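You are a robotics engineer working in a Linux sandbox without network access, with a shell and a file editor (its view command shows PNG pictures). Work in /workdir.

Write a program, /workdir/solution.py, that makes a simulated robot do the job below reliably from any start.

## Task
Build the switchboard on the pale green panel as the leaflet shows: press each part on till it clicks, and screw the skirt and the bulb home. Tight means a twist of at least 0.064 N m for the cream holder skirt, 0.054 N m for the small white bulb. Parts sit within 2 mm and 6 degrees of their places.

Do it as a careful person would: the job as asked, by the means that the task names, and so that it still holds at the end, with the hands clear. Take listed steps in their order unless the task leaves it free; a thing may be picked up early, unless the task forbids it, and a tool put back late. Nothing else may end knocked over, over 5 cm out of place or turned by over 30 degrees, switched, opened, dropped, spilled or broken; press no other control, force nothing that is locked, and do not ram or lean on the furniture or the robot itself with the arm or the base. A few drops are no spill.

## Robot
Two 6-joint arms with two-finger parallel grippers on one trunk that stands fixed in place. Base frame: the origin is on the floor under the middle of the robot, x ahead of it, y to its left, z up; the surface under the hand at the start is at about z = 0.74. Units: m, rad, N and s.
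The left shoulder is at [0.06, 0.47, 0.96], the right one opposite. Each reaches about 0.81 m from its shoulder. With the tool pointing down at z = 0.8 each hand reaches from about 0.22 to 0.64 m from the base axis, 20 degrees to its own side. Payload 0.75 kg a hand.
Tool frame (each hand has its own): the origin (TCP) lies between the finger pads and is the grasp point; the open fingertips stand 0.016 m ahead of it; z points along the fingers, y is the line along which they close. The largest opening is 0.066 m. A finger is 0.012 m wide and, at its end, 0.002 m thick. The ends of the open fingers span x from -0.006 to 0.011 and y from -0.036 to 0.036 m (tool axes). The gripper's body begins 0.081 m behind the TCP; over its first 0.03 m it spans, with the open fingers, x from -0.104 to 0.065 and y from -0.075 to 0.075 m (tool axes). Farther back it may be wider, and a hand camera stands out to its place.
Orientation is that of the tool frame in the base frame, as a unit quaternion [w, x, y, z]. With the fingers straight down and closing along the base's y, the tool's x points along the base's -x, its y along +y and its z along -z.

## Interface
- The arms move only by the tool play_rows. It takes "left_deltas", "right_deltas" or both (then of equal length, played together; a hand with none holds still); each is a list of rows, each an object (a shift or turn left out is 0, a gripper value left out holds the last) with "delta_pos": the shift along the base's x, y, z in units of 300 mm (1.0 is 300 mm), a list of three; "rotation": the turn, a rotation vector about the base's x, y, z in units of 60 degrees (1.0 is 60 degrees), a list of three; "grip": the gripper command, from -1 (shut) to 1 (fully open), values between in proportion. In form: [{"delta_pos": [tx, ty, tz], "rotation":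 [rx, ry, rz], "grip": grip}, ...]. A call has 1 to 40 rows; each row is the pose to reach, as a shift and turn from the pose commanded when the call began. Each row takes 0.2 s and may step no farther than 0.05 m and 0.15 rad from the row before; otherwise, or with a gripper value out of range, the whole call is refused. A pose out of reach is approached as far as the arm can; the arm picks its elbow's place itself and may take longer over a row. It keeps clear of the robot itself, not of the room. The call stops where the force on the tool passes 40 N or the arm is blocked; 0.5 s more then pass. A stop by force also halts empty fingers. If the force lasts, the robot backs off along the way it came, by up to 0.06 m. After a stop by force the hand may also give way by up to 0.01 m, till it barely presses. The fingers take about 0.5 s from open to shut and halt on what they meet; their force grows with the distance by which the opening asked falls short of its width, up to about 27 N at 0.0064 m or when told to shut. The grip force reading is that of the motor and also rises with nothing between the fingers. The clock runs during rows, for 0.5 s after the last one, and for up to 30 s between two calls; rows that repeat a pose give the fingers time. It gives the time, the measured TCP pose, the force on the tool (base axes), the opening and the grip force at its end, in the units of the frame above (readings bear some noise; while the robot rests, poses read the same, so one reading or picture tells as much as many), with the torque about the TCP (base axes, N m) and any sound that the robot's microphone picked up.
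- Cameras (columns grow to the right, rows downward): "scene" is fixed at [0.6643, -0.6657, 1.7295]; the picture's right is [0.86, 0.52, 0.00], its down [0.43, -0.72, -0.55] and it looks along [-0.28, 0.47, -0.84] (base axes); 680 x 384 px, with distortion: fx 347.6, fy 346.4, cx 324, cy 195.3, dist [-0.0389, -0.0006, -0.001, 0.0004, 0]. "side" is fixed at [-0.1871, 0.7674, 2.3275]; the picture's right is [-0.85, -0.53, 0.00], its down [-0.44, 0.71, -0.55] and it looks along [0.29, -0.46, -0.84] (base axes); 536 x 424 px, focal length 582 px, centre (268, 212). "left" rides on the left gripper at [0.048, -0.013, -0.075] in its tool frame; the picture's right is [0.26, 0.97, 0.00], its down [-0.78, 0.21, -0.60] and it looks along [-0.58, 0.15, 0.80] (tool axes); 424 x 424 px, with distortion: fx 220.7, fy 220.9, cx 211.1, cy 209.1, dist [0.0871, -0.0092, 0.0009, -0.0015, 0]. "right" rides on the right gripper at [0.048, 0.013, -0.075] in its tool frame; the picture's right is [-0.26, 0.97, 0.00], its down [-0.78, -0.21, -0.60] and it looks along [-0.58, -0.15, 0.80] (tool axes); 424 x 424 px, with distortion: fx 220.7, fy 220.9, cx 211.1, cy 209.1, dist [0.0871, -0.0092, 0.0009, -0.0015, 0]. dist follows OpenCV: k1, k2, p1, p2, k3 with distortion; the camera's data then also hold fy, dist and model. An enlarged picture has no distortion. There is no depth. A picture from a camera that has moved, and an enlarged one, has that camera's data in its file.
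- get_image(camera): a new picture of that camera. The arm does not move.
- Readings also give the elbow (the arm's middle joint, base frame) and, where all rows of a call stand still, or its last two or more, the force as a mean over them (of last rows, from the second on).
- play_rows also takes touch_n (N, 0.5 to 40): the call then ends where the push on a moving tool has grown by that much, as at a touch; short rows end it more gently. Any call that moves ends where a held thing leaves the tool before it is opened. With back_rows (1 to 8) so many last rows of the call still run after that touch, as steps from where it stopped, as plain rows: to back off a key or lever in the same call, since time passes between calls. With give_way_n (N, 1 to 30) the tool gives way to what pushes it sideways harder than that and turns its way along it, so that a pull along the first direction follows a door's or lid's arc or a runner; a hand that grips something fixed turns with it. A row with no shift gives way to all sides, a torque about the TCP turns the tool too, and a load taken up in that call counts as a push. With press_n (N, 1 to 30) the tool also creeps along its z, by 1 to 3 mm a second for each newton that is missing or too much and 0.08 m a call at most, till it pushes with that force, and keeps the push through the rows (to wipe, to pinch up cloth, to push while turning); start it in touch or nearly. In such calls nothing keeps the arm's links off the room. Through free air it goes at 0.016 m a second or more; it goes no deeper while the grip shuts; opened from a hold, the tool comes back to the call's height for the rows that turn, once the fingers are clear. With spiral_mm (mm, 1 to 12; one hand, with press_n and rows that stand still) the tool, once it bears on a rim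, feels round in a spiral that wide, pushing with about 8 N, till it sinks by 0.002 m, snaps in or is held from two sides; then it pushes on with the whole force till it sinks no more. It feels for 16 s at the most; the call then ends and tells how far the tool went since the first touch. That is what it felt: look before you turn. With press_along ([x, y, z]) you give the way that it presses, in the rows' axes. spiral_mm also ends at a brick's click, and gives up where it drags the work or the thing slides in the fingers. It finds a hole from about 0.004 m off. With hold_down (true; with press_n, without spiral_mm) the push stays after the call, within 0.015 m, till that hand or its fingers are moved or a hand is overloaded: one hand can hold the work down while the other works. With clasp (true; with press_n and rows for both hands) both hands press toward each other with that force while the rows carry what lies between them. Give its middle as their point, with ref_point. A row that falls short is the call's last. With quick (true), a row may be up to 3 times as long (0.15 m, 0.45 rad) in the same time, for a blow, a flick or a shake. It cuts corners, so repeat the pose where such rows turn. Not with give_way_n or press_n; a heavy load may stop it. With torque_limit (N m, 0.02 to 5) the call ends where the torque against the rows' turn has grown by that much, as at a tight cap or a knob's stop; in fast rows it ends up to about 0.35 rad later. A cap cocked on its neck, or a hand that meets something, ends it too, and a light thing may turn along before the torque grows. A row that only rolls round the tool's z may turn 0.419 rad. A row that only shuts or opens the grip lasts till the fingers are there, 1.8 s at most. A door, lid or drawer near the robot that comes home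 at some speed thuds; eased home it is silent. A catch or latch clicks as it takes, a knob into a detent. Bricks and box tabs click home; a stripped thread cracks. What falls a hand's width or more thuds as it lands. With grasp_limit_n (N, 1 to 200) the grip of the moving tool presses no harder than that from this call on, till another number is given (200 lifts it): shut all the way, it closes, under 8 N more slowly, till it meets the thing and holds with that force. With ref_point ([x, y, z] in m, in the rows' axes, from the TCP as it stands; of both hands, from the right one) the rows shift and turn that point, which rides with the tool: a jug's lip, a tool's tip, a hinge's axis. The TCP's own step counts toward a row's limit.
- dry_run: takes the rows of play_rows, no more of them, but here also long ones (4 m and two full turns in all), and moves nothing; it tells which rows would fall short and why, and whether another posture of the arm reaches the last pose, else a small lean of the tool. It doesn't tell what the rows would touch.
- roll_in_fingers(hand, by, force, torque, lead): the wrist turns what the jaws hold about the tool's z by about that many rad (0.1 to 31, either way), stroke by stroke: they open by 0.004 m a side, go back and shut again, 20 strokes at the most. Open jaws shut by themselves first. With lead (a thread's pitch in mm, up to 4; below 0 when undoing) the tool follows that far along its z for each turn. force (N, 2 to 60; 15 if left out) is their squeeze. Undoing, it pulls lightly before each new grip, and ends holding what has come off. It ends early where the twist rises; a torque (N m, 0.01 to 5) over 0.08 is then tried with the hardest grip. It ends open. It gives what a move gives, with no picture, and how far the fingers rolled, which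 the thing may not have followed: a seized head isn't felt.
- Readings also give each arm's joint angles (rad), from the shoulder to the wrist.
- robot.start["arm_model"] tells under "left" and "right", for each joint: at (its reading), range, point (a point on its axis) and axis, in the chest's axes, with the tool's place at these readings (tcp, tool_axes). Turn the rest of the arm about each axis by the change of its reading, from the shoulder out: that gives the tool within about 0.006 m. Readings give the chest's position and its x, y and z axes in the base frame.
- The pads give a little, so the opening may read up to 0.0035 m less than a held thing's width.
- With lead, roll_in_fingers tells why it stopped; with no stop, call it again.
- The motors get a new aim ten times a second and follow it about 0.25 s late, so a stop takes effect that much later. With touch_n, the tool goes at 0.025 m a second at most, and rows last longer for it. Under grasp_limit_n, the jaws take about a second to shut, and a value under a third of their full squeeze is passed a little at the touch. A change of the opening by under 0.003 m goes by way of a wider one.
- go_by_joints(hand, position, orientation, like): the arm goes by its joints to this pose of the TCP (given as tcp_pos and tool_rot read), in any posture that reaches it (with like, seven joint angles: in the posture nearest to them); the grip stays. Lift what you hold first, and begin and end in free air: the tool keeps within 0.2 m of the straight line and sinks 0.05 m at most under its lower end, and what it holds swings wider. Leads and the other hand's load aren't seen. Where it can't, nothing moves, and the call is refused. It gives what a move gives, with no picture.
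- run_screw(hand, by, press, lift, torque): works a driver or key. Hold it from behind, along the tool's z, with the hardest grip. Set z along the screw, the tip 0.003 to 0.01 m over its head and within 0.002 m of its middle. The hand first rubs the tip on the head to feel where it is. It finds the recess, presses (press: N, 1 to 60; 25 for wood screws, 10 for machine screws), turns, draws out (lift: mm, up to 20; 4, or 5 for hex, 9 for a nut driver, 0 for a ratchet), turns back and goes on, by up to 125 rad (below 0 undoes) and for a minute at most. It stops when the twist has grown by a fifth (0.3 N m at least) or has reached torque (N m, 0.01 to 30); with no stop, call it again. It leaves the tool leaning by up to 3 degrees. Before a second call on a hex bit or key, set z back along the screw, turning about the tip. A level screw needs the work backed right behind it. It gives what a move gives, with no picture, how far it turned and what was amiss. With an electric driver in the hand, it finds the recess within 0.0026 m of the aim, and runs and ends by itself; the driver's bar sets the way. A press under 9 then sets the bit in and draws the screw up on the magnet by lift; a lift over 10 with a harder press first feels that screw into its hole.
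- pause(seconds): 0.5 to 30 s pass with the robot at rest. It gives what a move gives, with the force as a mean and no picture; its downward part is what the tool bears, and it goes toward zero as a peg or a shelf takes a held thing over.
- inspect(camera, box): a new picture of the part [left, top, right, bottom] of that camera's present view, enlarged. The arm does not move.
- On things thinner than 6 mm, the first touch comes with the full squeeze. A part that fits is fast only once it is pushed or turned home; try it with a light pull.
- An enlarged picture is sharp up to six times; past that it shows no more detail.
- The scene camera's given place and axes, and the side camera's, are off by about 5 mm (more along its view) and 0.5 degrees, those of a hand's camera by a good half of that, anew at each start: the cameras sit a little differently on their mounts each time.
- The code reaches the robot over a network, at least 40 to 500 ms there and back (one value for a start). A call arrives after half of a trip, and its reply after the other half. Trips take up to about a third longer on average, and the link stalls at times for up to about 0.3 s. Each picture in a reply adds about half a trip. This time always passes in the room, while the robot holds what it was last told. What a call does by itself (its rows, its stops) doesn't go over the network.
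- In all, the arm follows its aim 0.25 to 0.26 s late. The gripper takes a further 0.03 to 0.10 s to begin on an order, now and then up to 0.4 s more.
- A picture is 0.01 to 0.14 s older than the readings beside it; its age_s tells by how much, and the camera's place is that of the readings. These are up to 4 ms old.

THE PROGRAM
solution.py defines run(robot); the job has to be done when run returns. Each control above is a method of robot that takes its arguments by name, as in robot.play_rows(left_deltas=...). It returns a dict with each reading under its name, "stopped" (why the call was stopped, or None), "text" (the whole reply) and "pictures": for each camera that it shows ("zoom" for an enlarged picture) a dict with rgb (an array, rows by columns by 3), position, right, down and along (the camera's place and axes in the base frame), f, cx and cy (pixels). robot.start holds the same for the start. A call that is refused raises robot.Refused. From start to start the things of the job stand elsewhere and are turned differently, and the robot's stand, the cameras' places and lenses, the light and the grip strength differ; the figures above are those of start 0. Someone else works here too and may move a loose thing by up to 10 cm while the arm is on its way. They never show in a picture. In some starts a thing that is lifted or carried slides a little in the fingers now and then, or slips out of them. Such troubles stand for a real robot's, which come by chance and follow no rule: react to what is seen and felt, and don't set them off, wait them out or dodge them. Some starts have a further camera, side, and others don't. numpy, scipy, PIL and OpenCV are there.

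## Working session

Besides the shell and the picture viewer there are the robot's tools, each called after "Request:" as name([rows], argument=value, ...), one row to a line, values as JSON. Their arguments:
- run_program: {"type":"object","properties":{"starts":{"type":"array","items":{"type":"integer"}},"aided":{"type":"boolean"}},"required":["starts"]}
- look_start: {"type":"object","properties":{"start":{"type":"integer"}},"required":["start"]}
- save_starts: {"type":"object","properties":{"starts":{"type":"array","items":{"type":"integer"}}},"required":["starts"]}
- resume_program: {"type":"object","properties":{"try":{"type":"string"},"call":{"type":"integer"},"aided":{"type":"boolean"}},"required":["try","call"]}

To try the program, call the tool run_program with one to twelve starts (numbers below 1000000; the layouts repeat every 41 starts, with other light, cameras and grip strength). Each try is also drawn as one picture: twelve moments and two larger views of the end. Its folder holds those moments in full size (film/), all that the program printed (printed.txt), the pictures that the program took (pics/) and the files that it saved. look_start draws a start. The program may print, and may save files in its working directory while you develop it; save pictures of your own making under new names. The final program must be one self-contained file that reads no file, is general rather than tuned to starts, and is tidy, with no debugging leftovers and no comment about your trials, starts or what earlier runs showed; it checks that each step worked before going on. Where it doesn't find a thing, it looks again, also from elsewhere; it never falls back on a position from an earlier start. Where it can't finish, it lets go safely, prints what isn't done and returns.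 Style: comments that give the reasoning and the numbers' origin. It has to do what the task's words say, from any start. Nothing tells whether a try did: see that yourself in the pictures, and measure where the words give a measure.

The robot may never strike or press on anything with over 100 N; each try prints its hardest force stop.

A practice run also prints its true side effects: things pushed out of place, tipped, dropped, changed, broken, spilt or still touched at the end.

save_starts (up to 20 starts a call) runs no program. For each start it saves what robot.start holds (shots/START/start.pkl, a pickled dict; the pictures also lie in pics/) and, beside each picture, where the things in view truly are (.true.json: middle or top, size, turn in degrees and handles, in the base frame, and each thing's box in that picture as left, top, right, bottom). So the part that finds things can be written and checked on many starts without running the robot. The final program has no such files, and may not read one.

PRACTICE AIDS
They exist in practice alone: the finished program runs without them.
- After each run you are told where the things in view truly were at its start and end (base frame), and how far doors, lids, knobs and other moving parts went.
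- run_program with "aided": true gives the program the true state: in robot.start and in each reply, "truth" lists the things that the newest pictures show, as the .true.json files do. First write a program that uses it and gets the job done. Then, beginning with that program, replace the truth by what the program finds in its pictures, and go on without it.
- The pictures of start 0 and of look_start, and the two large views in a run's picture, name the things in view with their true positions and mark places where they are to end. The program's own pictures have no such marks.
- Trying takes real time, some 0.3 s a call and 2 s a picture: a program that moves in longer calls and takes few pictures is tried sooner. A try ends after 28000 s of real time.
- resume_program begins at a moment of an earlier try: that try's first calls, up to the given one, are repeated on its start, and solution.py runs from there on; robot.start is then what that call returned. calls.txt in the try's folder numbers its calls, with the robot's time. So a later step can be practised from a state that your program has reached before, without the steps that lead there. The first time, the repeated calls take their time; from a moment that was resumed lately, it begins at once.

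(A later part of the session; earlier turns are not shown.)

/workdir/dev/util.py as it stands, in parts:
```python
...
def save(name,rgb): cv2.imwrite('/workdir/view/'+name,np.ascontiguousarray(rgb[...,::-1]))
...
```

View /workdir/view/end038.png

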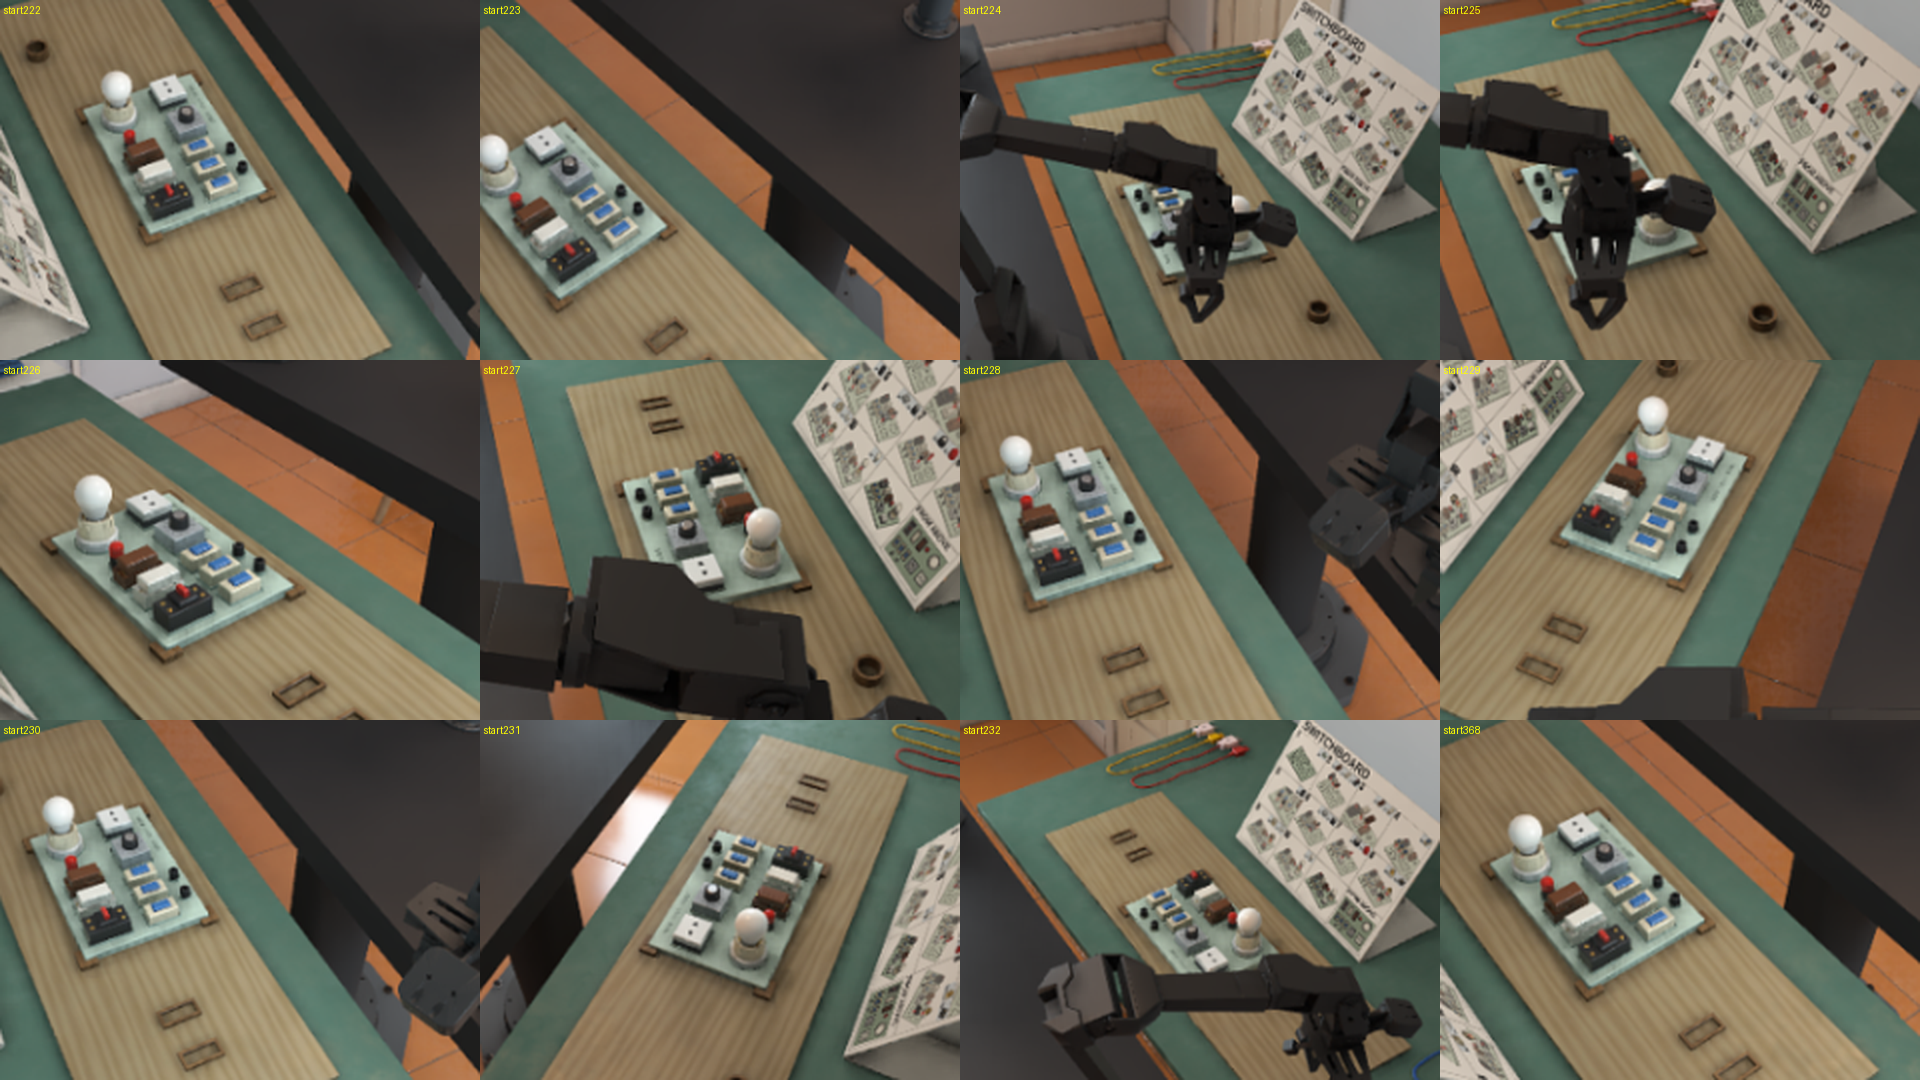

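```bash
cd /workdir && python3 -c "
from PIL import Image, ImageDraw
import glob, os
out=Image.new('RGB',(380*4,380*2))
for j,r in enumerate(['224','225']):
    fs=sorted(glob.glob('runs/038_start%s/pics/*.png'%r), key=lambda f:int(os.path.basename(f).split('_')[0]))[-4:]
    for i,f in enumerate(fs):
        im=Image.open(f).convert('RGB').resize((380,380))
        ImageDraw.Draw(im).text((4,4),r+' '+os.path.basename(f),fill=(255,255,0))
        out.paste(im,(i*380,j*380))
out.save('view/b.png')
"; sed -n 2380,2500p solution.py; sed -n 2620,2709p solution.py; cmp solution.py runs/038_start368/solution.py && echo same
```

```text
# Screwing
# ---------------------------------------------------------------------------------------------

PITCHES = {"skirt": 2.5 * MM, "bulb": 3.6 * MM}
# The robot's stop on torque leaves out the joints' friction, so this is well over the 0.064 and
# 0.054 N m that are asked.
TIGHT = 0.09
# How hard the hand pushes down and grips (N) in a stroke. The stop comes late, so with the first
# pair the fingers slip at about 0.15 N m, before the holder's catch gives at 0.2. But 3 N from
# aside on the bulb undo that catch too. Then the holder turns along, unless it is pressed on the
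# panel hard enough for friction to hold it, which is what the other pairs are for.
EFFORTS = ((4, 10), (9, 20), (14, 27))
# Strokes are planned in notches, and made in rows that turn slowly.
NOTCH, ROW_TURN = 15 * DEG, 5 * DEG


class Screwing(Hands):
    """Turns a part about its own axis, so the hand may lean as far as its reach needs."""

    def set_on(self, hold, seat, step):
        """Lower the part onto the start of its thread."""
        seat = self.line_up(hold, seat, step.depth)
        # The thread jerks a part into line as it takes it. In a firm grip that would lever the
        # holder out of its catch, so the part is let go just above it.
        if not self.slide_in(hold, seat, step.bearing + 3 * MM):
            raise Trouble(f"the {hold.thing.name} does not go down onto its thread")
        hold.thing.seated = True

    def plan_strokes(self, thing, seat):
        """The arm, the grasp at which a stroke begins, its width, and the stroke's angle."""
        grasps, best = Grasps(thing.kind), (np.inf,)
        # With the tool's axis through the part's, an upright hand turns by its last joint alone.
        held = thing.kind.turns[::-1, None] @ grasps.poses @ frame(position=PINCH * [1, 0, 0])
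        openings = np.tile(grasps.openings, len(held))
        for arm in self.arms:
            costs = rate_poses(arm, (seat @ held).reshape(-1, 4, 4), openings, self.room.solids(arm, thing))
            costs = worst = costs.reshape(held.shape[:2]) + grasps.costs
            q = arm.joints_for(seat @ held)
            # From one notch to the next no joint may have to swing round.
            costs = np.where(np.abs(q - np.roll(q, 1, 0)).max(-1) < 3 * NOTCH, costs, np.inf)
            for notches in range(1, 9):
                worst = np.maximum(worst, np.roll(costs, -notches, 0))
                first, k = np.unravel_index(worst.argmin(), worst.shape)
                best = min(best, (worst[first, k] + 30 / notches, arm, held[first, k], grasps.widths[k],
                                  notches * NOTCH), key=lambda choice: choice[0])
        if not np.isfinite(best[0]):
            raise Trouble(f"no hand can turn the {thing.name}")
        return best[1:]

    def stroke(self, hold, seat, height, angle, push, grip):
        """Grip the part and turn it clockwise.

        Gives the angle by which the hand turned, and whether it met the twist of a tight part.
        """
        arm, angles = hold.arm, np.linspace(0, angle, int(round(angle / ROW_TURN)) + 1)
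        poses = seat @ frame(spin(2, -angles)) @ hold.grasp
        left = arm.settle(shifted(poses[0], height * UP), PINCH, 1 * MM)
        arm.grip_gently(grip)
        if left > 5 * MM or arm.width > hold.width + 2.5 * MM:
            raise Trouble(f"the fingers have missed their place on the {hold.thing.name}")
        if not hold.firm:
            raise Missing(hold.thing)
        # The hand follows the thread and keeps pushing, so that it never pulls at the holder.
        heights = hold.height(seat) - PITCHES[hold.thing.name] * angles / (2 * np.pi)
        path = arm.joints_for(shifted(poses, heights[:, None] * UP))[1:]
        aims = [aim + push * arm.give(q) for q, aim in zip(path, arm.aims_for(path, SINKING)[0])]
        stopped = arm.play(aims, torque_limit=TIGHT)
        turned = angles[np.argmin([gap(arm.pose, pose)[1] for pose in poses])]
        if not stopped:
            arm.relax(2)
        elif "torque" not in stopped:
            raise Trouble(stopped)
        arm.open_to(hold.width + TAKING_GAP, grasp_limit_n=HARDEST)
        arm.regain_aim()
        return turned, bool(stopped)

    def screw_home(self, thing, home):
        """Turn till the part is down and tight."""
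        arm, grasp, width, angle = self.plan_strokes(thing, home)
        hold, stops, effort, idle = Hold(arm, thing, grasp, width), 0, 0, 0.0
        self.come_over(arm, thing.pose @ grasp, width + TAKING_GAP)
        seat, astray = self.see_seated(arm, thing, home)
        self.come_down(arm, shifted(seat @ grasp, astray[2, 3] * UP))
        lowest = astray[2, 3]
        # Five turns leave room for finding the start of the longer thread, which has three.
        for _ in range(int(10 * np.pi / angle) + 4):
            turned, stopped = self.stroke(hold, seat, astray[2, 3], angle, *EFFORTS[effort])
            height = max(astray[2, 3] - PITCHES[thing.name] * turned / (2 * np.pi), 0)
            back = np.linspace(turned, 0, int(2 * turned / NOTCH) + 2)
            arm.follow(arm.joints_for(shifted(seat @ frame(spin(2, -back)) @ grasp, height * UP)))
            thing.pose = shifted(home, height * UP)
            seat, astray = self.see_seated(arm, thing, home)
            down = astray[2, 3] < 2.5 * MM
            # A hitch in the thread may stop one stroke. The part is tight when another one
            # reaches the twist as well, before the hand has turned by much more than the pads give.
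            stops += stopped and down
            if stopped and stops >= (2 if turned < 35 * DEG else 3):
                thing.tight = True
                return self.let_go(arm)
            idle = 0.0 if astray[2, 3] < lowest - 0.5 * MM else idle + turned
            lowest = lowest if idle else astray[2, 3]
            # If the part turns without sinking, the fingers slip or the holder turns along.
            if idle > (85 if down else 300) * DEG:
                effort, idle = min(effort + 1, len(EFFORTS) - 1), 0.0
        raise Trouble(f"the {thing.name} does not come home")


# ---------------------------------------------------------------------------------------------
# The job
# ---------------------------------------------------------------------------------------------

class Job(Screwing):
    """Works through the leaflet's steps, and picks itself up after trouble."""

    # The part of the present step, once it is in its seat.
    part = None

    @property
    def setbacks(self):
        """What a further try may get past; an odd picture can make a fit fail with a ValueError."""
        return Trouble, self.robot.Refused, ValueError
        a stack, the lower part has the longer lever against it and is the likelier to be loose.
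        """
        self.due += self.doubts.pop(step.seat, 0)
        stack, fewest = self.clicked_within(0.01), self.loose_catches
        # A finger may have brushed a neighbour. With other doubts open, its click would prove nothing.
        neighbours = [] if self.doubts else self.clicked_within(0.075)[len(stack):]
        # Pressing may loosen the other part of the stack, so that can take a few rounds. The
        # last ones only undo the harm that the others may have done.
        rounds = [(thing, True) for thing in 3 * stack + neighbours + 2 * stack] + [(t, False) for t in 3 * stack]
        for thing, hopeful in rounds:
            if self.loose_catches > (0 if hopeful else max(fewest, 0)):
                most = 21 if "carrier" in thing.name else 15
                (self.press_again if self.room.is_covered(thing) else self.push_home)(thing, most)
            fewest = min(fewest, self.loose_catches)
        if self.loose_catches > 0:
            self.doubts[step.seat] = self.loose_catches
        self.due -= self.loose_catches

    def secure(self, step):
        """Make the part in its seat fast, and any that this loosens; tells whether it is."""
        part = self.part
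        if step.part in PITCHES and not part.tight:
            self.mend(step)
            self.screw_home(part, self.seat_pose(step))
        if not part.clicked and not part.tight:
            self.push_home(part, 21)
        # If it gives no click it may be fast already, on a part beneath that has come loose.
        for thing in self.clicked_within(0.01) + [part]:
            if not part.clicked and not part.tight:
                self.press_again(thing, 21)
                part.clicked |= self.loose_catches <= 0
        self.mend(step)
        return part.clicked or part.tight

    def do_step(self, step):
        self.part = self.lost_at = None
        self.due += step.part not in PITCHES
        self.persist(lambda: (self.part or self.fetch(step)) and self.secure(step))
        self.part.pose = self.seat_pose(step)
        self.steps.remove(step)

    def prepare(self):
        """Calibrate the arms on the panel, find the parts, and fetch out those behind the panel."""
        for tries_left in (2, 1, 0):
            try:
                self.calibrate()
                break
            except self.setbacks:
                if not tries_left:
                    raise
        self.persist(lambda: self.survey() or True)
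        for point in sorted((t.middle for t in self.room.loose() if self.is_hemmed_in(t)), key=tuple):
            # What can't be moved now gets another chance when its turn comes.
            with contextlib.suppress(Trouble):
                self.persist(lambda: self.clear_spot(point))

    def stand_clear(self):
        """Put down what is still in the fingers, and park the hand."""
        arm = self.active
        for _ in range(3):
            try:
                if self.hold and self.hold.filled and not self.hold.thing.seated:
                    self.hold.failures += PATIENCE
                    self.lift_clear(self.hold)
                    self.set_down(self.hold, self.planner.placing(self.hold)[0])
                if arm and arm.pose[2, 3] < PANEL_Z + 0.1:
                    self.let_go(arm)
                if arm:
                    self.travel(arm, self.parked(arm))
                return
            except self.setbacks as error:
                print(f"In getting clear: {error}.")


def run(robot):
    job = Job(robot)
    try:
        job.prepare()
        # The leaflet's order is binding, so the work ends at a step that can't be done.
        for step in STEPS:
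            job.do_step(step)
    except job.setbacks as error:
        print(f"Stopped: {error}.")
    job.stand_clear()
    for step in job.steps:
        print(f"Not done: {step.part} at the seat of the {step.seat}.")
    for seat in job.doubts:
        print(f"Not sure: a catch at or near the {seat} may not be holding.")
    if not job.steps and not job.doubts:
        print("The switchboard is built: every catch has clicked, and the skirt and the bulb are tight.")
same
```

View /workdir/view/b.png

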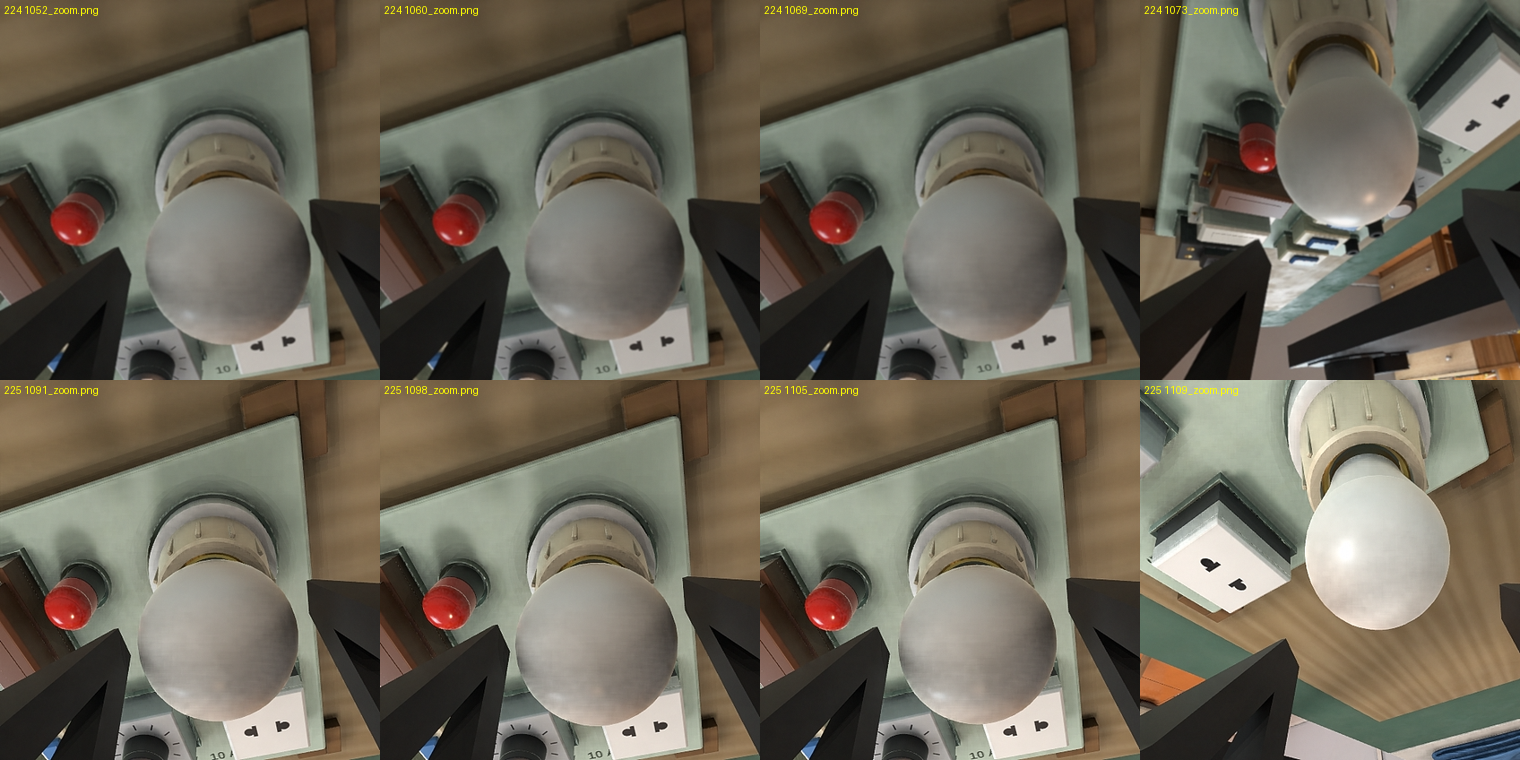

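Request:
run_program(starts=[255,259,233,234,235,236,237,238,239,240,241,242])

```text
start 255: the program ran to its end; ended at 2106 s after 964 calls; force stops 0; side effects: none; picture: runs/039_start255/film.png
truly, at the start (base frame, m): black circuit breaker middle [0.722, 0.238, 0.761], turned -16.0 degrees; white fuse base middle [0.489, 0.349, 0.758], turned -88.0 degrees; white fuse carrier middle [0.392, 0.451, 0.753], turned -108.0 degrees; brown fuse base middle [0.598, 0.032, 0.758], turned 148.0 degrees; brown fuse carrier middle [0.361, 0.167, 0.762], turned 160.0 degrees; cream light switch middle [0.523, 0.446, 0.752], turned 81.0 degrees; cream light switch middle [0.674, 0.315, 0.752], turned -92.0 degrees; cream light switch middle [0.323, 0.293, 0.761], turned -15.0 degrees; rubber cable bush middle [0.51, 0.315, 0.757], turned 89.0 degrees; rubber cable bush middle [0.308, 0.402, 0.746], turned -138.0 degrees; pilot lamp body middle [0.442, 0.191, 0.761], turned 81.0 degrees; red lamp lens middle [0.557, 0.361, 0.757], turned -54.0 degrees; grey fan regulator middle [0.297, -0.239, 0.762], turned -1.0 degrees; black regulator knob middle [0.403, -0.206, 0.757], turned 98.0 degrees; outlet contact base middle [0.486, -0.214, 0.759], turned 28.0 degrees; white outlet cover middle [0.598, -0.161, 0.755], turned -43.0 degrees
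truly, at the end (base frame, m): black circuit breaker middle [0.488, 0.075, 0.785], turned 90.0 degrees; white fuse base middle [0.488, 0.027, 0.773], turned 90.0 degrees; white fuse carrier middle [0.487, 0.027, 0.784], turned 90.0 degrees; brown fuse base middle [0.487, -0.017, 0.773], turned -90.0 degrees; brown fuse carrier middle [0.487, -0.017, 0.784], turned -90.0 degrees; cream light switch middle [0.41, 0.003, 0.775], turned -90.0 degrees; cream light switch middle [0.41, 0.041, 0.775], turned -90.0 degrees; cream light switch middle [0.41, 0.079, 0.775], turned -91.0 degrees; rubber cable bush middle [0.365, 0.02, 0.772], turned -16.0 degrees; rubber cable bush middle [0.365, 0.06, 0.772], turned 135.0 degrees; pilot lamp body middle [0.494, -0.052, 0.776], turned -175.0 degrees; red lamp lens middle [0.494, -0.052, 0.789], turned 133.0 degrees; grey fan regulator middle [0.403, -0.05, 0.78], turned -90.0 degrees; black regulator knob middle [0.403, -0.05, 0.795], turned -160.0 degrees; outlet contact base middle [0.403, -0.119, 0.773], turned -90.0 degrees; white outlet cover middle [0.403, -0.119, 0.782], turned 90.0 degrees
Setback: the skirt does not go down onto its thread.
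The switchboard is built: every catch has clicked, and the skirt and the bulb are tight.

start 259: the program ran to its end; ended at 2048 s after 1083 calls; force stops 0; side effects: none; picture: runs/039_start259/film.png
truly, at the start (base frame, m): black circuit breaker middle [0.591, -0.182, 0.77], turned 101.0 degrees; white fuse base middle [0.399, 0.25, 0.758], turned 127.0 degrees; white fuse carrier middle [0.634, -0.029, 0.751], turned -153.0 degrees; brown fuse base middle [0.627, 0.093, 0.749], turned 3.0 degrees; brown fuse carrier middle [0.316, 0.255, 0.762], turned -61.0 degrees; cream light switch middle [0.328, 0.071, 0.761], turned 149.0 degrees; cream light switch middle [0.426, 0.367, 0.752], turned -68.0 degrees; cream light switch middle [0.42, 0.091, 0.761], turned -117.0 degrees; rubber cable bush middle [0.272, -0.117, 0.748], turned 38.0 degrees; rubber cable bush middle [0.497, 0.125, 0.757], turned -164.0 degrees; pilot lamp body middle [0.419, 0.313, 0.749], turned 90.0 degrees; red lamp lens middle [0.557, 0.195, 0.757], turned -51.0 degrees; grey fan regulator middle [0.603, -0.249, 0.766], turned 130.0 degrees; black regulator knob middle [0.514, -0.414, 0.757], turned 34.0 degrees; outlet contact base middle [0.582, -0.336, 0.759], turned 34.0 degrees; white outlet cover middle [0.445, -0.397, 0.755], turned -35.0 degrees
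truly, at the end (base frame, m): black circuit breaker middle [0.487, -0.026, 0.785], turned 90.0 degrees; white fuse base middle [0.487, -0.074, 0.773], turned -90.0 degrees; white fuse carrier middle [0.486, -0.074, 0.784], turned 90.0 degrees; brown fuse base middle [0.487, -0.118, 0.773], turned -90.0 degrees; brown fuse carrier middle [0.486, -0.118, 0.784], turned -90.0 degrees; cream light switch middle [0.409, -0.098, 0.775], turned -90.0 degrees; cream light switch middle [0.409, -0.06, 0.775], turned 90.0 degrees; cream light switch middle [0.409, -0.022, 0.775], turned -90.0 degrees; rubber cable bush middle [0.364, -0.041, 0.772], turned 163.0 degrees; rubber cable bush middle [0.364, -0.081, 0.772], turned -152.0 degrees; pilot lamp body middle [0.494, -0.153, 0.776], turned 108.0 degrees; red lamp lens middle [0.494, -0.153, 0.789], turned 108.0 degrees; grey fan regulator middle [0.403, -0.151, 0.78], turned -90.0 degrees; black regulator knob middle [0.403, -0.151, 0.795], turned -75.0 degrees; outlet contact base middle [0.403, -0.22, 0.773], turned 90.0 degrees; white outlet cover middle [0.403, -0.22, 0.782], turned 90.0 degrees
Setback: the brown base is not where it was.
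Setback: the switch is not to be found.
The switchboard is built: every catch has clicked, and the skirt and the bulb are tight.

start 233: the program did not end by itself; ended at 1208 s after 623 calls; force stops 0; side effects: none; picture: runs/039_start233/film.png
truly, at the start (base frame, m): black circuit breaker middle [0.333, 0.333, 0.77], turned 93.0 degrees; white fuse base middle [0.505, 0.463, 0.749], turned -177.0 degrees; white fuse carrier middle [0.594, -0.033, 0.762], turned 91.0 degrees; brown fuse base middle [0.339, 0.411, 0.754], turned 83.0 degrees; brown fuse carrier middle [0.548, 0.387, 0.762], turned -165.0 degrees; cream light switch middle [0.333, 0.2, 0.761], turned 127.0 degrees; cream light switch middle [0.726, 0.329, 0.752], turned 56.0 degrees; cream light switch middle [0.301, -0.022, 0.758], turned 70.0 degrees; rubber cable bush middle [0.385, -0.184, 0.757], turned -133.0 degrees; rubber cable bush middle [0.395, 0.202, 0.757], turned -38.0 degrees; pilot lamp body middle [0.423, 0.16, 0.761], turned 15.0 degrees; red lamp lens middle [0.559, 0.239, 0.757], turned -38.0 degrees; grey fan regulator middle [0.624, -0.336, 0.762], turned 169.0 degrees; black regulator knob middle [0.299, -0.235, 0.748], turned -89.0 degrees; outlet contact base middle [0.568, -0.414, 0.759], turned -174.0 degrees; white outlet cover middle [0.427, -0.462, 0.751], turned 78.0 degrees
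truly, at the end (base frame, m): black circuit breaker middle [0.487, 0.075, 0.785], turned -90.0 degrees; white fuse base middle [0.488, 0.027, 0.773], turned -90.0 degrees; white fuse carrier middle [0.487, 0.027, 0.784], turned 90.0 degrees; brown fuse base middle [0.488, -0.017, 0.773], turned -90.0 degrees; brown fuse carrier middle [0.487, -0.017, 0.784], turned 90.0 degrees; cream light switch middle [0.41, 0.041, 0.775], turned -90.0 degrees; cream light switch middle [0.41, 0.003, 0.775], turned 91.0 degrees; cream light switch middle [0.409, 0.079, 0.775], turned 90.0 degrees; rubber cable bush middle [0.365, 0.02, 0.772], turned -130.0 degrees; rubber cable bush middle [0.365, 0.06, 0.772], turned -179.0 degrees; pilot lamp body middle [0.495, -0.052, 0.776], turned -42.0 degrees; red lamp lens middle [0.495, -0.052, 0.789], turned -58.0 degrees; grey fan regulator middle [0.404, -0.05, 0.78], turned -90.0 degrees; black regulator knob middle [0.404, -0.05, 0.795], turned -60.0 degrees; outlet contact base middle [0.568, -0.414, 0.759], turned -174.0 degrees; white outlet cover middle [0.427, -0.463, 0.751], turned 79.0 degrees

start 234: the program ran to its end; ended at 1994 s after 969 calls; force stops 0; side effects: none; picture: runs/039_start234/film.png
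truly, at the start (base frame, m): black circuit breaker middle [0.626, -0.122, 0.765], turned 6.0 degrees; white fuse base middle [0.588, 0.276, 0.758], turned 147.0 degrees; white fuse carrier middle [0.479, 0.456, 0.753], turned -30.0 degrees; brown fuse base middle [0.308, 0.144, 0.757], turned -83.0 degrees; brown fuse carrier middle [0.633, 0.058, 0.751], turned 148.0 degrees; cream light switch middle [0.589, -0.051, 0.761], turned -128.0 degrees; cream light switch middle [0.434, 0.184, 0.761], turned -177.0 degrees; cream light switch middle [0.603, 0.37, 0.761], turned 26.0 degrees; rubber cable bush middle [0.436, 0.256, 0.757], turned 124.0 degrees; rubber cable bush middle [0.526, 0.17, 0.757], turned -69.0 degrees; pilot lamp body middle [0.365, 0.346, 0.761], turned 106.0 degrees; red lamp lens middle [0.3, 0.341, 0.748], turned -70.0 degrees; grey fan regulator middle [0.405, -0.38, 0.766], turned 28.0 degrees; black regulator knob middle [0.684, -0.28, 0.748], turned 3.0 degrees; outlet contact base middle [0.429, -0.248, 0.759], turned -126.0 degrees; white outlet cover middle [0.458, -0.505, 0.746], turned -84.0 degrees
truly, at the end (base frame, m): black circuit breaker middle [0.489, 0.076, 0.785], turned -90.0 degrees; white fuse base middle [0.489, 0.028, 0.773], turned 90.0 degrees; white fuse carrier middle [0.488, 0.028, 0.784], turned 90.0 degrees; brown fuse base middle [0.489, -0.016, 0.773], turned -90.0 degrees; brown fuse carrier middle [0.488, -0.016, 0.785], turned 89.0 degrees; cream light switch middle [0.411, 0.042, 0.775], turned -89.0 degrees; cream light switch middle [0.411, 0.08, 0.775], turned 90.0 degrees; cream light switch middle [0.411, 0.004, 0.775], turned 90.0 degrees; rubber cable bush middle [0.366, 0.021, 0.772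], turned 94.0 degrees; rubber cable bush middle [0.366, 0.061, 0.772], turned -88.0 degrees; pilot lamp body middle [0.496, -0.051, 0.776], turned -137.0 degrees; red lamp lens middle [0.496, -0.051, 0.789], turned 40.0 degrees; grey fan regulator middle [0.405, -0.049, 0.78], turned -180.0 degrees; black regulator knob middle [0.405, -0.049, 0.795], turned 30.0 degrees; outlet contact base middle [0.405, -0.118, 0.773], turned 90.0 degrees; white outlet cover middle [0.405, -0.118, 0.782], turned 90.0 degrees
Setback: stopped in row 10 (left hand): the held thing left the tool; the commanded pose is now the measured one.
The switchboard is built: every catch has clicked, and the skirt and the bulb are tight.

start 235: the program ran to its end; ended at 2090 s after 992 calls; force stops 0; side effects: none; picture: runs/039_start235/film.png
truly, at the start (base frame, m): black circuit breaker middle [0.49, 0.098, 0.77], turned 97.0 degrees; white fuse base middle [0.593, -0.125, 0.758], turned 132.0 degrees; white fuse carrier middle [0.54, 0.374, 0.751], turned -109.0 degrees; brown fuse base middle [0.61, 0.034, 0.757], turned -107.0 degrees; brown fuse carrier middle [0.435, 0.406, 0.753], turned -73.0 degrees; cream light switch middle [0.294, -0.1, 0.755], turned -155.0 degrees; cream light switch middle [0.394, 0.177, 0.761], turned -36.0 degrees; cream light switch middle [0.296, 0.339, 0.752], turned -26.0 degrees; rubber cable bush middle [0.315, 0.418, 0.748], turned 117.0 degrees; rubber cable bush middle [0.465, 0.341, 0.757], turned -161.0 degrees; pilot lamp body middle [0.622, 0.235, 0.749], turned 90.0 degrees; red lamp lens middle [0.546, 0.189, 0.757], turned -118.0 degrees; grey fan regulator middle [0.467, -0.266, 0.766], turned 115.0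 degrees; black regulator knob middle [0.406, -0.303, 0.757], turned -120.0 degrees; outlet contact base middle [0.45, -0.509, 0.755], turned 91.0 degrees; white outlet cover middle [0.352, -0.562, 0.746], turned -112.0 degrees
truly, at the end (base frame, m): black circuit breaker middle [0.488, 0.024, 0.785], turned 90.0 degrees; white fuse base middle [0.488, -0.024, 0.773], turned 90.0 degrees; white fuse carrier middle [0.488, -0.024, 0.784], turned 90.0 degrees; brown fuse base middle [0.488, -0.068, 0.773], turned 90.0 degrees; brown fuse carrier middle [0.488, -0.068, 0.784], turned 90.0 degrees; cream light switch middle [0.41, 0.028, 0.775], turned 90.0 degrees; cream light switch middle [0.41, -0.01, 0.775], turned -90.0 degrees; cream light switch middle [0.41, -0.048, 0.775], turned 90.0 degrees; rubber cable bush middle [0.365, -0.031, 0.772], turned -147.0 degrees; rubber cable bush middle [0.365, 0.009, 0.772], turned -136.0 degrees; pilot lamp body middle [0.495, -0.103, 0.776], turned -148.0 degrees; red lamp lens middle [0.495, -0.103, 0.789], turned -12.0 degrees; grey fan regulator middle [0.404, -0.101, 0.78], turned -180.0 degrees; black regulator knob middle [0.404, -0.101, 0.795], turned -51.0 degrees; outlet contact base middle [0.404, -0.17, 0.773], turned 90.0 degrees; white outlet cover middle [0.404, -0.17, 0.782], turned -90.0 degrees
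Setback: the lens is not where it was.
The switchboard is built: every catch has clicked, and the skirt and the bulb are tight.

start 236: the program ran to its end; ended at 2238 s after 1070 calls; force stops 0; side effects: none; picture: runs/039_start236/film.png
truly, at the start (base frame, m): black circuit breaker middle [0.357, 0.277, 0.77], turned -155.0 degrees; white fuse base middle [0.561, 0.191, 0.758], turned 106.0 degrees; white fuse carrier middle [0.622, 0.237, 0.753], turned -22.0 degrees; brown fuse base middle [0.395, 0.373, 0.749], turned -134.0 degrees; brown fuse carrier middle [0.285, 0.329, 0.753], turned 1.0 degrees; cream light switch middle [0.275, -0.193, 0.752], turned 10.0 degrees; cream light switch middle [0.293, 0.108, 0.752], turned 13.0 degrees; cream light switch middle [0.505, 0.262, 0.761], turned 166.0 degrees; rubber cable bush middle [0.305, 0.167, 0.746], turned -89.0 degrees; rubber cable bush middle [0.58, 0.136, 0.757], turned 144.0 degrees; pilot lamp body middle [0.632, 0.079, 0.752], turned 158.0 degrees; red lamp lens middle [0.407, 0.211, 0.757], turned 127.0 degrees; grey fan regulator middle [0.379, -0.399, 0.766], turned 93.0 degrees; black regulator knob middle [0.374, -0.559, 0.748], turned 150.0 degrees; outlet contact base middle [0.534, -0.598, 0.75], turned -6.0 degrees; white outlet cover middle [0.559, -0.32, 0.755], turned -124.0 degrees
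truly, at the end (base frame, m): black circuit breaker middle [0.487, -0.027, 0.785], turned 90.0 degrees; white fuse base middle [0.487, -0.075, 0.773], turned 90.0 degrees; white fuse carrier middle [0.486, -0.075, 0.784], turned -90.0 degrees; brown fuse base middle [0.487, -0.119, 0.773], turned 90.0 degrees; brown fuse carrier middle [0.486, -0.119, 0.784], turned 90.0 degrees; cream light switch middle [0.409, -0.023, 0.775], turned -90.0 degrees; cream light switch middle [0.409, -0.061, 0.775], turned 91.0 degrees; cream light switch middle [0.409, -0.099, 0.775], turned 90.0 degrees; rubber cable bush middle [0.364, -0.042, 0.772], turned 91.0 degrees; rubber cable bush middle [0.364, -0.082, 0.772], turned 122.0 degrees; pilot lamp body middle [0.494, -0.154, 0.776], turned 92.0 degrees; red lamp lens middle [0.494, -0.154, 0.789], turned -61.0 degrees; grey fan regulator middle [0.403, -0.152, 0.78], turned -90.0 degrees; black regulator knob middle [0.403, -0.152, 0.795], turned 80.0 degrees; outlet contact base middle [0.403, -0.221, 0.773], turned 90.0 degrees; white outlet cover middle [0.403, -0.221, 0.782], turned 90.0 degrees
The switchboard is built: every catch has clicked, and the skirt and the bulb are tight.

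start 237: the program ran to its end; ended at 1850 s after 984 calls; force stops 0; side effects: none; picture: runs/039_start237/film.png
truly, at the start (base frame, m): black circuit breaker middle [0.317, 0.157, 0.77], turned 89.0 degrees; white fuse base middle [0.66, 0.314, 0.749], turned -81.0 degrees; white fuse carrier middle [0.294, 0.318, 0.757], turned -87.0 degrees; brown fuse base middle [0.652, 0.235, 0.749], turned 4.0 degrees; brown fuse carrier middle [0.304, 0.453, 0.753], turned 0.0 degrees; cream light switch middle [0.509, 0.352, 0.761], turned 162.0 degrees; cream light switch middle [0.418, 0.475, 0.752], turned 149.0 degrees; cream light switch middle [0.293, 0.107, 0.752], turned -2.0 degrees; rubber cable bush middle [0.572, 0.384, 0.757], turned 107.0 degrees; rubber cable bush middle [0.276, 0.403, 0.748], turned -57.0 degrees; pilot lamp body middle [0.566, 0.134, 0.761], turned -96.0 degrees; red lamp lens middle [0.524, 0.411, 0.748], turned -154.0 degrees; grey fan regulator middle [0.335, -0.427, 0.766], turned 83.0 degrees; black regulator knob middle [0.398, -0.306, 0.757], turned 28.0 degrees; outlet contact base middle [0.611, -0.221, 0.758], turned 37.0 degrees; white outlet cover middle [0.455, -0.267, 0.755], turned 180.0 degrees
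truly, at the end (base frame, m): black circuit breaker middle [0.489, 0.076, 0.785], turned -90.0 degrees; white fuse base middle [0.488, 0.028, 0.773], turned -90.0 degrees; white fuse carrier middle [0.488, 0.028, 0.785], turned 91.0 degrees; brown fuse base middle [0.488, -0.016, 0.773], turned 90.0 degrees; brown fuse carrier middle [0.488, -0.016, 0.784], turned 90.0 degrees; cream light switch middle [0.41, 0.042, 0.775], turned -90.0 degrees; cream light switch middle [0.41, 0.004, 0.775], turned -90.0 degrees; cream light switch middle [0.411, 0.08, 0.775], turned -90.0 degrees; rubber cable bush middle [0.366, 0.061, 0.772], turned -34.0 degrees; rubber cable bush middle [0.365, 0.021, 0.772], turned -136.0 degrees; pilot lamp body middle [0.495, -0.051, 0.776], turned -64.0 degrees; red lamp lens middle [0.495, -0.051, 0.789], turned 27.0 degrees; grey fan regulator middle [0.404, -0.049, 0.78], turned 90.0 degrees; black regulator knob middle [0.404, -0.049, 0.795], turned -68.0 degrees; outlet contact base middle [0.404, -0.118, 0.773], turned 90.0 degrees; white outlet cover middle [0.404, -0.118, 0.782], turned -90.0 degrees
Setback: the white carrier is not where it was.
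The switchboard is built: every catch has clicked, and the skirt and the bulb are tight.

start 238: the program ran to its end; ended at 1658 s after 942 calls; force stops 0; side effects: none; picture: runs/039_start238/film.png
truly, at the start (base frame, m): black circuit breaker middle [0.532, 0.259, 0.77], turned -145.0 degrees; white fuse base middle [0.629, 0.29, 0.749], turned -178.0 degrees; white fuse carrier middle [0.304, 0.451, 0.759], turned -109.0 degrees; brown fuse base middle [0.34, 0.344, 0.758], turned 165.0 degrees; brown fuse carrier middle [0.685, 0.33, 0.753], turned -166.0 degrees; cream light switch middle [0.312, 0.514, 0.752], turned -40.0 degrees; cream light switch middle [0.49, 0.569, 0.752], turned -35.0 degrees; cream light switch middle [0.613, 0.184, 0.759], turned 116.0 degrees; rubber cable bush middle [0.571, 0.091, 0.757], turned 156.0 degrees; rubber cable bush middle [0.515, 0.438, 0.757], turned 18.0 degrees; pilot lamp body middle [0.366, 0.254, 0.761], turned 109.0 degrees; red lamp lens middle [0.28, 0.227, 0.748], turned -147.0 degrees; grey fan regulator middle [0.336, -0.129, 0.766], turned 172.0 degrees; black regulator knob middle [0.377, -0.341, 0.757], turned -62.0 degrees; outlet contact base middle [0.421, -0.268, 0.759], turned 22.0 degrees; white outlet cover middle [0.303, -0.23, 0.752], turned 69.0 degrees
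truly, at the end (base frame, m): black circuit breaker middle [0.487, 0.174, 0.785], turned 90.0 degrees; white fuse base middle [0.487, 0.126, 0.773], turned 90.0 degrees; white fuse carrier middle [0.487, 0.126, 0.785], turned 90.0 degrees; brown fuse base middle [0.487, 0.082, 0.773], turned 90.0 degrees; brown fuse carrier middle [0.487, 0.082, 0.784], turned 90.0 degrees; cream light switch middle [0.409, 0.14, 0.775], turned -90.0 degrees; cream light switch middle [0.409, 0.102, 0.775], turned -90.0 degrees; cream light switch middle [0.409, 0.178, 0.775], turned -90.0 degrees; rubber cable bush middle [0.364, 0.159, 0.772], turned -49.0 degrees; rubber cable bush middle [0.364, 0.119, 0.772], turned -153.0 degrees; pilot lamp body middle [0.494, 0.047, 0.776], turned -69.0 degrees; red lamp lens middle [0.494, 0.047, 0.789], turned -23.0 degrees; grey fan regulator middle [0.403, 0.049, 0.78], turned 0.0 degrees; black regulator knob middle [0.403, 0.049, 0.795], turned -175.0 degrees; outlet contact base middle [0.403, -0.02, 0.773], turned -90.0 degrees; white outlet cover middle [0.403, -0.02, 0.782], turned -91.0 degrees
Setback: the white base is not where it was.
Setback: the fingers have met something.
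The switchboard is built: every catch has clicked, and the skirt and the bulb are tight.

start 239: the program ran to its end; ended at 2430 s after 1085 calls; force stops 0; side effects: none; picture: runs/039_start239/film.png
truly, at the start (base frame, m): black circuit breaker middle [0.419, 0.081, 0.77], turned -3.0 degrees; white fuse base middle [0.295, 0.232, 0.749], turned -1.0 degrees; white fuse carrier middle [0.558, 0.213, 0.762], turned 94.0 degrees; brown fuse base middle [0.597, 0.278, 0.758], turned 26.0 degrees; brown fuse carrier middle [0.638, 0.108, 0.751], turned 46.0 degrees; cream light switch middle [0.568, 0.016, 0.761], turned 35.0 degrees; cream light switch middle [0.374, 0.28, 0.761], turned -44.0 degrees; cream light switch middle [0.421, 0.347, 0.752], turned -148.0 degrees; rubber cable bush middle [0.556, -0.149, 0.757], turned -18.0 degrees; rubber cable bush middle [0.437, 0.234, 0.757], turned 39.0 degrees; pilot lamp body middle [0.399, 0.192, 0.761], turned 157.0 degrees; red lamp lens middle [0.497, 0.199, 0.757], turned 90.0 degrees; grey fan regulator middle [0.613, -0.207, 0.764], turned 169.0 degrees; black regulator knob middle [0.454, -0.578, 0.748], turned 149.0 degrees; outlet contact base middle [0.354, -0.599, 0.75], turned 178.0 degrees; white outlet cover middle [0.582, -0.334, 0.755], turned -74.0 degrees
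truly, at the end (base frame, m): black circuit breaker middle [0.488, -0.024, 0.785], turned -90.0 degrees; white fuse base middle [0.488, -0.072, 0.773], turned -90.0 degrees; white fuse carrier middle [0.487, -0.072, 0.785], turned 90.0 degrees; brown fuse base middle [0.488, -0.116, 0.773], turned 90.0 degrees; brown fuse carrier middle [0.487, -0.116, 0.784], turned -90.0 degrees; cream light switch middle [0.41, -0.02, 0.775], turned 90.0 degrees; cream light switch middle [0.41, -0.058, 0.775], turned 90.0 degrees; cream light switch middle [0.41, -0.096, 0.775], turned -90.0 degrees; rubber cable bush middle [0.365, -0.039, 0.772], turned -6.0 degrees; rubber cable bush middle [0.365, -0.079, 0.772], turned -140.0 degrees; pilot lamp body middle [0.495, -0.151, 0.776], turned -177.0 degrees; red lamp lens middle [0.495, -0.151, 0.789], turned -12.0 degrees; grey fan regulator middle [0.404, -0.149, 0.78], turned 90.0 degrees; black regulator knob middle [0.404, -0.149, 0.795], turned 101.0 degrees; outlet contact base middle [0.404, -0.218, 0.773], turned -90.0 degrees; white outlet cover middle [0.404, -0.218, 0.782], turned 90.0 degrees
Setback: the lens seems to have swivelled in the fingers.
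Setback: the skirt does not go down onto its thread.
The switchboard is built: every catch has clicked, and the skirt and the bulb are tight.

start 240: the program ran to its end; ended at 1670 s after 953 calls; force stops 0; side effects: none; picture: runs/039_start240/film.png
truly, at the start (base frame, m): black circuit breaker middle [0.329, 0.304, 0.77], turned 58.0 degrees; white fuse base middle [0.451, 0.463, 0.749], turned -97.0 degrees; white fuse carrier middle [0.64, 0.334, 0.751], turned -143.0 degrees; brown fuse base middle [0.552, 0.156, 0.758], turned 102.0 degrees; brown fuse carrier middle [0.489, 0.315, 0.762], turned -157.0 degrees; cream light switch middle [0.328, 0.216, 0.761], turned -1.0 degrees; cream light switch middle [0.34, 0.467, 0.752], turned -35.0 degrees; cream light switch middle [0.369, 0.174, 0.761], turned -174.0 degrees; rubber cable bush middle [0.593, 0.098, 0.757], turned -142.0 degrees; rubber cable bush middle [0.425, 0.404, 0.746], turned -40.0 degrees; pilot lamp body middle [0.359, 0.385, 0.761], turned 54.0 degrees; red lamp lens middle [0.524, 0.449, 0.748], turned -140.0 degrees; grey fan regulator middle [0.47, -0.225, 0.766], turned -5.0 degrees; black regulator knob middle [0.409, -0.369, 0.757], turned 2.0 degrees; outlet contact base middle [0.452, -0.439, 0.759], turned -83.0 degrees; white outlet cover middle [0.557, -0.397, 0.755], turned 116.0 degrees
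truly, at the end (base frame, m): black circuit breaker middle [0.487, 0.075, 0.785], turned -90.0 degrees; white fuse base middle [0.487, 0.027, 0.773], turned -90.0 degrees; white fuse carrier middle [0.486, 0.027, 0.785], turned 90.0 degrees; brown fuse base middle [0.487, -0.017, 0.773], turned 90.0 degrees; brown fuse carrier middle [0.486, -0.017, 0.784], turned -90.0 degrees; cream light switch middle [0.409, 0.079, 0.775], turned 90.0 degrees; cream light switch middle [0.409, 0.003, 0.775], turned 90.0 degrees; cream light switch middle [0.409, 0.041, 0.775], turned -90.0 degrees; rubber cable bush middle [0.364, 0.06, 0.772], turned 69.0 degrees; rubber cable bush middle [0.364, 0.02, 0.772], turned 28.0 degrees; pilot lamp body middle [0.494, -0.052, 0.776], turned 92.0 degrees; red lamp lens middle [0.494, -0.052, 0.789], turned -4.0 degrees; grey fan regulator middle [0.403, -0.05, 0.78], turned -90.0 degrees; black regulator knob middle [0.403, -0.05, 0.795], turned -96.0 degrees; outlet contact base middle [0.403, -0.119, 0.773], turned 90.0 degrees; white outlet cover middle [0.403, -0.119, 0.782], turned 90.0 degrees
The switchboard is built: every catch has clicked, and the skirt and the bulb are tight.

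start 241: the program ran to its end; ended at 1850 s after 1028 calls; force stops 0; side effects: none; picture: runs/039_start241/film.png
truly, at the start (base frame, m): black circuit breaker middle [0.566, 0.262, 0.77], turned 86.0 degrees; white fuse base middle [0.587, 0.167, 0.758], turned -107.0 degrees; white fuse carrier middle [0.64, 0.316, 0.753], turned 127.0 degrees; brown fuse base middle [0.295, 0.547, 0.749], turned 78.0 degrees; brown fuse carrier middle [0.625, 0.415, 0.751], turned -15.0 degrees; cream light switch middle [0.355, 0.456, 0.761], turned -62.0 degrees; cream light switch middle [0.435, 0.561, 0.752], turned 135.0 degrees; cream light switch middle [0.339, 0.36, 0.761], turned -118.0 degrees; rubber cable bush middle [0.45, 0.367, 0.757], turned -89.0 degrees; rubber cable bush middle [0.409, 0.452, 0.757], turned -9.0 degrees; pilot lamp body middle [0.568, 0.488, 0.761], turned -176.0 degrees; red lamp lens middle [0.525, 0.512, 0.748], turned -28.0 degrees; grey fan regulator middle [0.499, -0.392, 0.757], turned -169.0 degrees; black regulator knob middle [0.28, -0.084, 0.748], turned -124.0 degrees; outlet contact base middle [0.337, -0.366, 0.755], turned -84.0 degrees; white outlet cover middle [0.401, -0.297, 0.755], turned 111.0 degrees
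truly, at the end (base frame, m): black circuit breaker middle [0.488, 0.175, 0.785], turned -90.0 degrees; white fuse base middle [0.487, 0.127, 0.773], turned -90.0 degrees; white fuse carrier middle [0.487, 0.127, 0.784], turned -90.0 degrees; brown fuse base middle [0.487, 0.083, 0.773], turned -90.0 degrees; brown fuse carrier middle [0.487, 0.083, 0.785], turned 90.0 degrees; cream light switch middle [0.409, 0.141, 0.775], turned -90.0 degrees; cream light switch middle [0.409, 0.103, 0.775], turned 90.0 degrees; cream light switch middle [0.41, 0.179, 0.775], turned 89.0 degrees; rubber cable bush middle [0.364, 0.16, 0.772], turned 157.0 degrees; rubber cable bush middle [0.364, 0.12, 0.772], turned -148.0 degrees; pilot lamp body middle [0.494, 0.048, 0.776], turned 110.0 degrees; red lamp lens middle [0.494, 0.048, 0.789], turned 17.0 degrees; grey fan regulator middle [0.403, 0.05, 0.78], turned 90.0 degrees; black regulator knob middle [0.403, 0.05, 0.795], turned -66.0 degrees; outlet contact base middle [0.403, -0.019, 0.773], turned -90.0 degrees; white outlet cover middle [0.403, -0.019, 0.782], turned -90.0 degrees
Setback: the fingers have missed their place on the skirt.
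The switchboard is built: every catch has clicked, and the skirt and the bulb are tight.

start 242: the program ran to its end; ended at 1791 s after 927 calls; force stops 1, the hardest at 40 N; side effects: none; picture: runs/039_start242/film.png
truly, at the start (base frame, m): black circuit breaker middle [0.371, 0.35, 0.77], turned 81.0 degrees; white fuse base middle [0.299, 0.405, 0.749], turned -20.0 degrees; white fuse carrier middle [0.483, 0.415, 0.753], turned -122.0 degrees; brown fuse base middle [0.297, 0.303, 0.749], turned 9.0 degrees; brown fuse carrier middle [0.342, 0.465, 0.753], turned -99.0 degrees; cream light switch middle [0.621, 0.249, 0.752], turned 177.0 degrees; cream light switch middle [0.373, 0.193, 0.761], turned 127.0 degrees; cream light switch middle [0.512, 0.301, 0.761], turned -96.0 degrees; rubber cable bush middle [0.711, 0.283, 0.748], turned -88.0 degrees; rubber cable bush middle [0.631, 0.061, 0.748], turned -41.0 degrees; pilot lamp body middle [0.581, 0.121, 0.761], turned 79.0 degrees; red lamp lens middle [0.585, 0.392, 0.757], turned -178.0 degrees; grey fan regulator middle [0.6, -0.31, 0.766], turned -120.0 degrees; black regulator knob middle [0.343, -0.523, 0.748], turned -99.0 degrees; outlet contact base middle [0.424, -0.296, 0.759], turned 174.0 degrees; white outlet cover middle [0.609, -0.388, 0.754], turned 123.0 degrees
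truly, at the end (base frame, m): black circuit breaker middle [0.488, 0.074, 0.785], turned -90.0 degrees; white fuse base middle [0.488, 0.026, 0.773], turned 90.0 degrees; white fuse carrier middle [0.488, 0.026, 0.785], turned 90.0 degrees; brown fuse base middle [0.488, -0.018, 0.773], turned 90.0 degrees; brown fuse carrier middle [0.488, -0.018, 0.784], turned -90.0 degrees; cream light switch middle [0.41, 0.002, 0.775], turned 90.0 degrees; cream light switch middle [0.41, 0.078, 0.775], turned -90.0 degrees; cream light switch middle [0.41, 0.04, 0.775], turned 90.0 degrees; rubber cable bush middle [0.365, 0.019, 0.772], turned -51.0 degrees; rubber cable bush middle [0.365, 0.059, 0.772], turned -43.0 degrees; pilot lamp body middle [0.495, -0.053, 0.776], turned 170.0 degrees; red lamp lens middle [0.495, -0.053, 0.789], turned 21.0 degrees; grey fan regulator middle [0.404, -0.051, 0.78], turned 90.0 degrees; black regulator knob middle [0.404, -0.051, 0.795], turned 104.0 degrees; outlet contact base middle [0.404, -0.12, 0.773], turned 90.0 degrees; white outlet cover middle [0.404, -0.12, 0.782], turned -90.0 degrees
The switchboard is built: every catch has clicked, and the skirt and the bulb are tight.
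```

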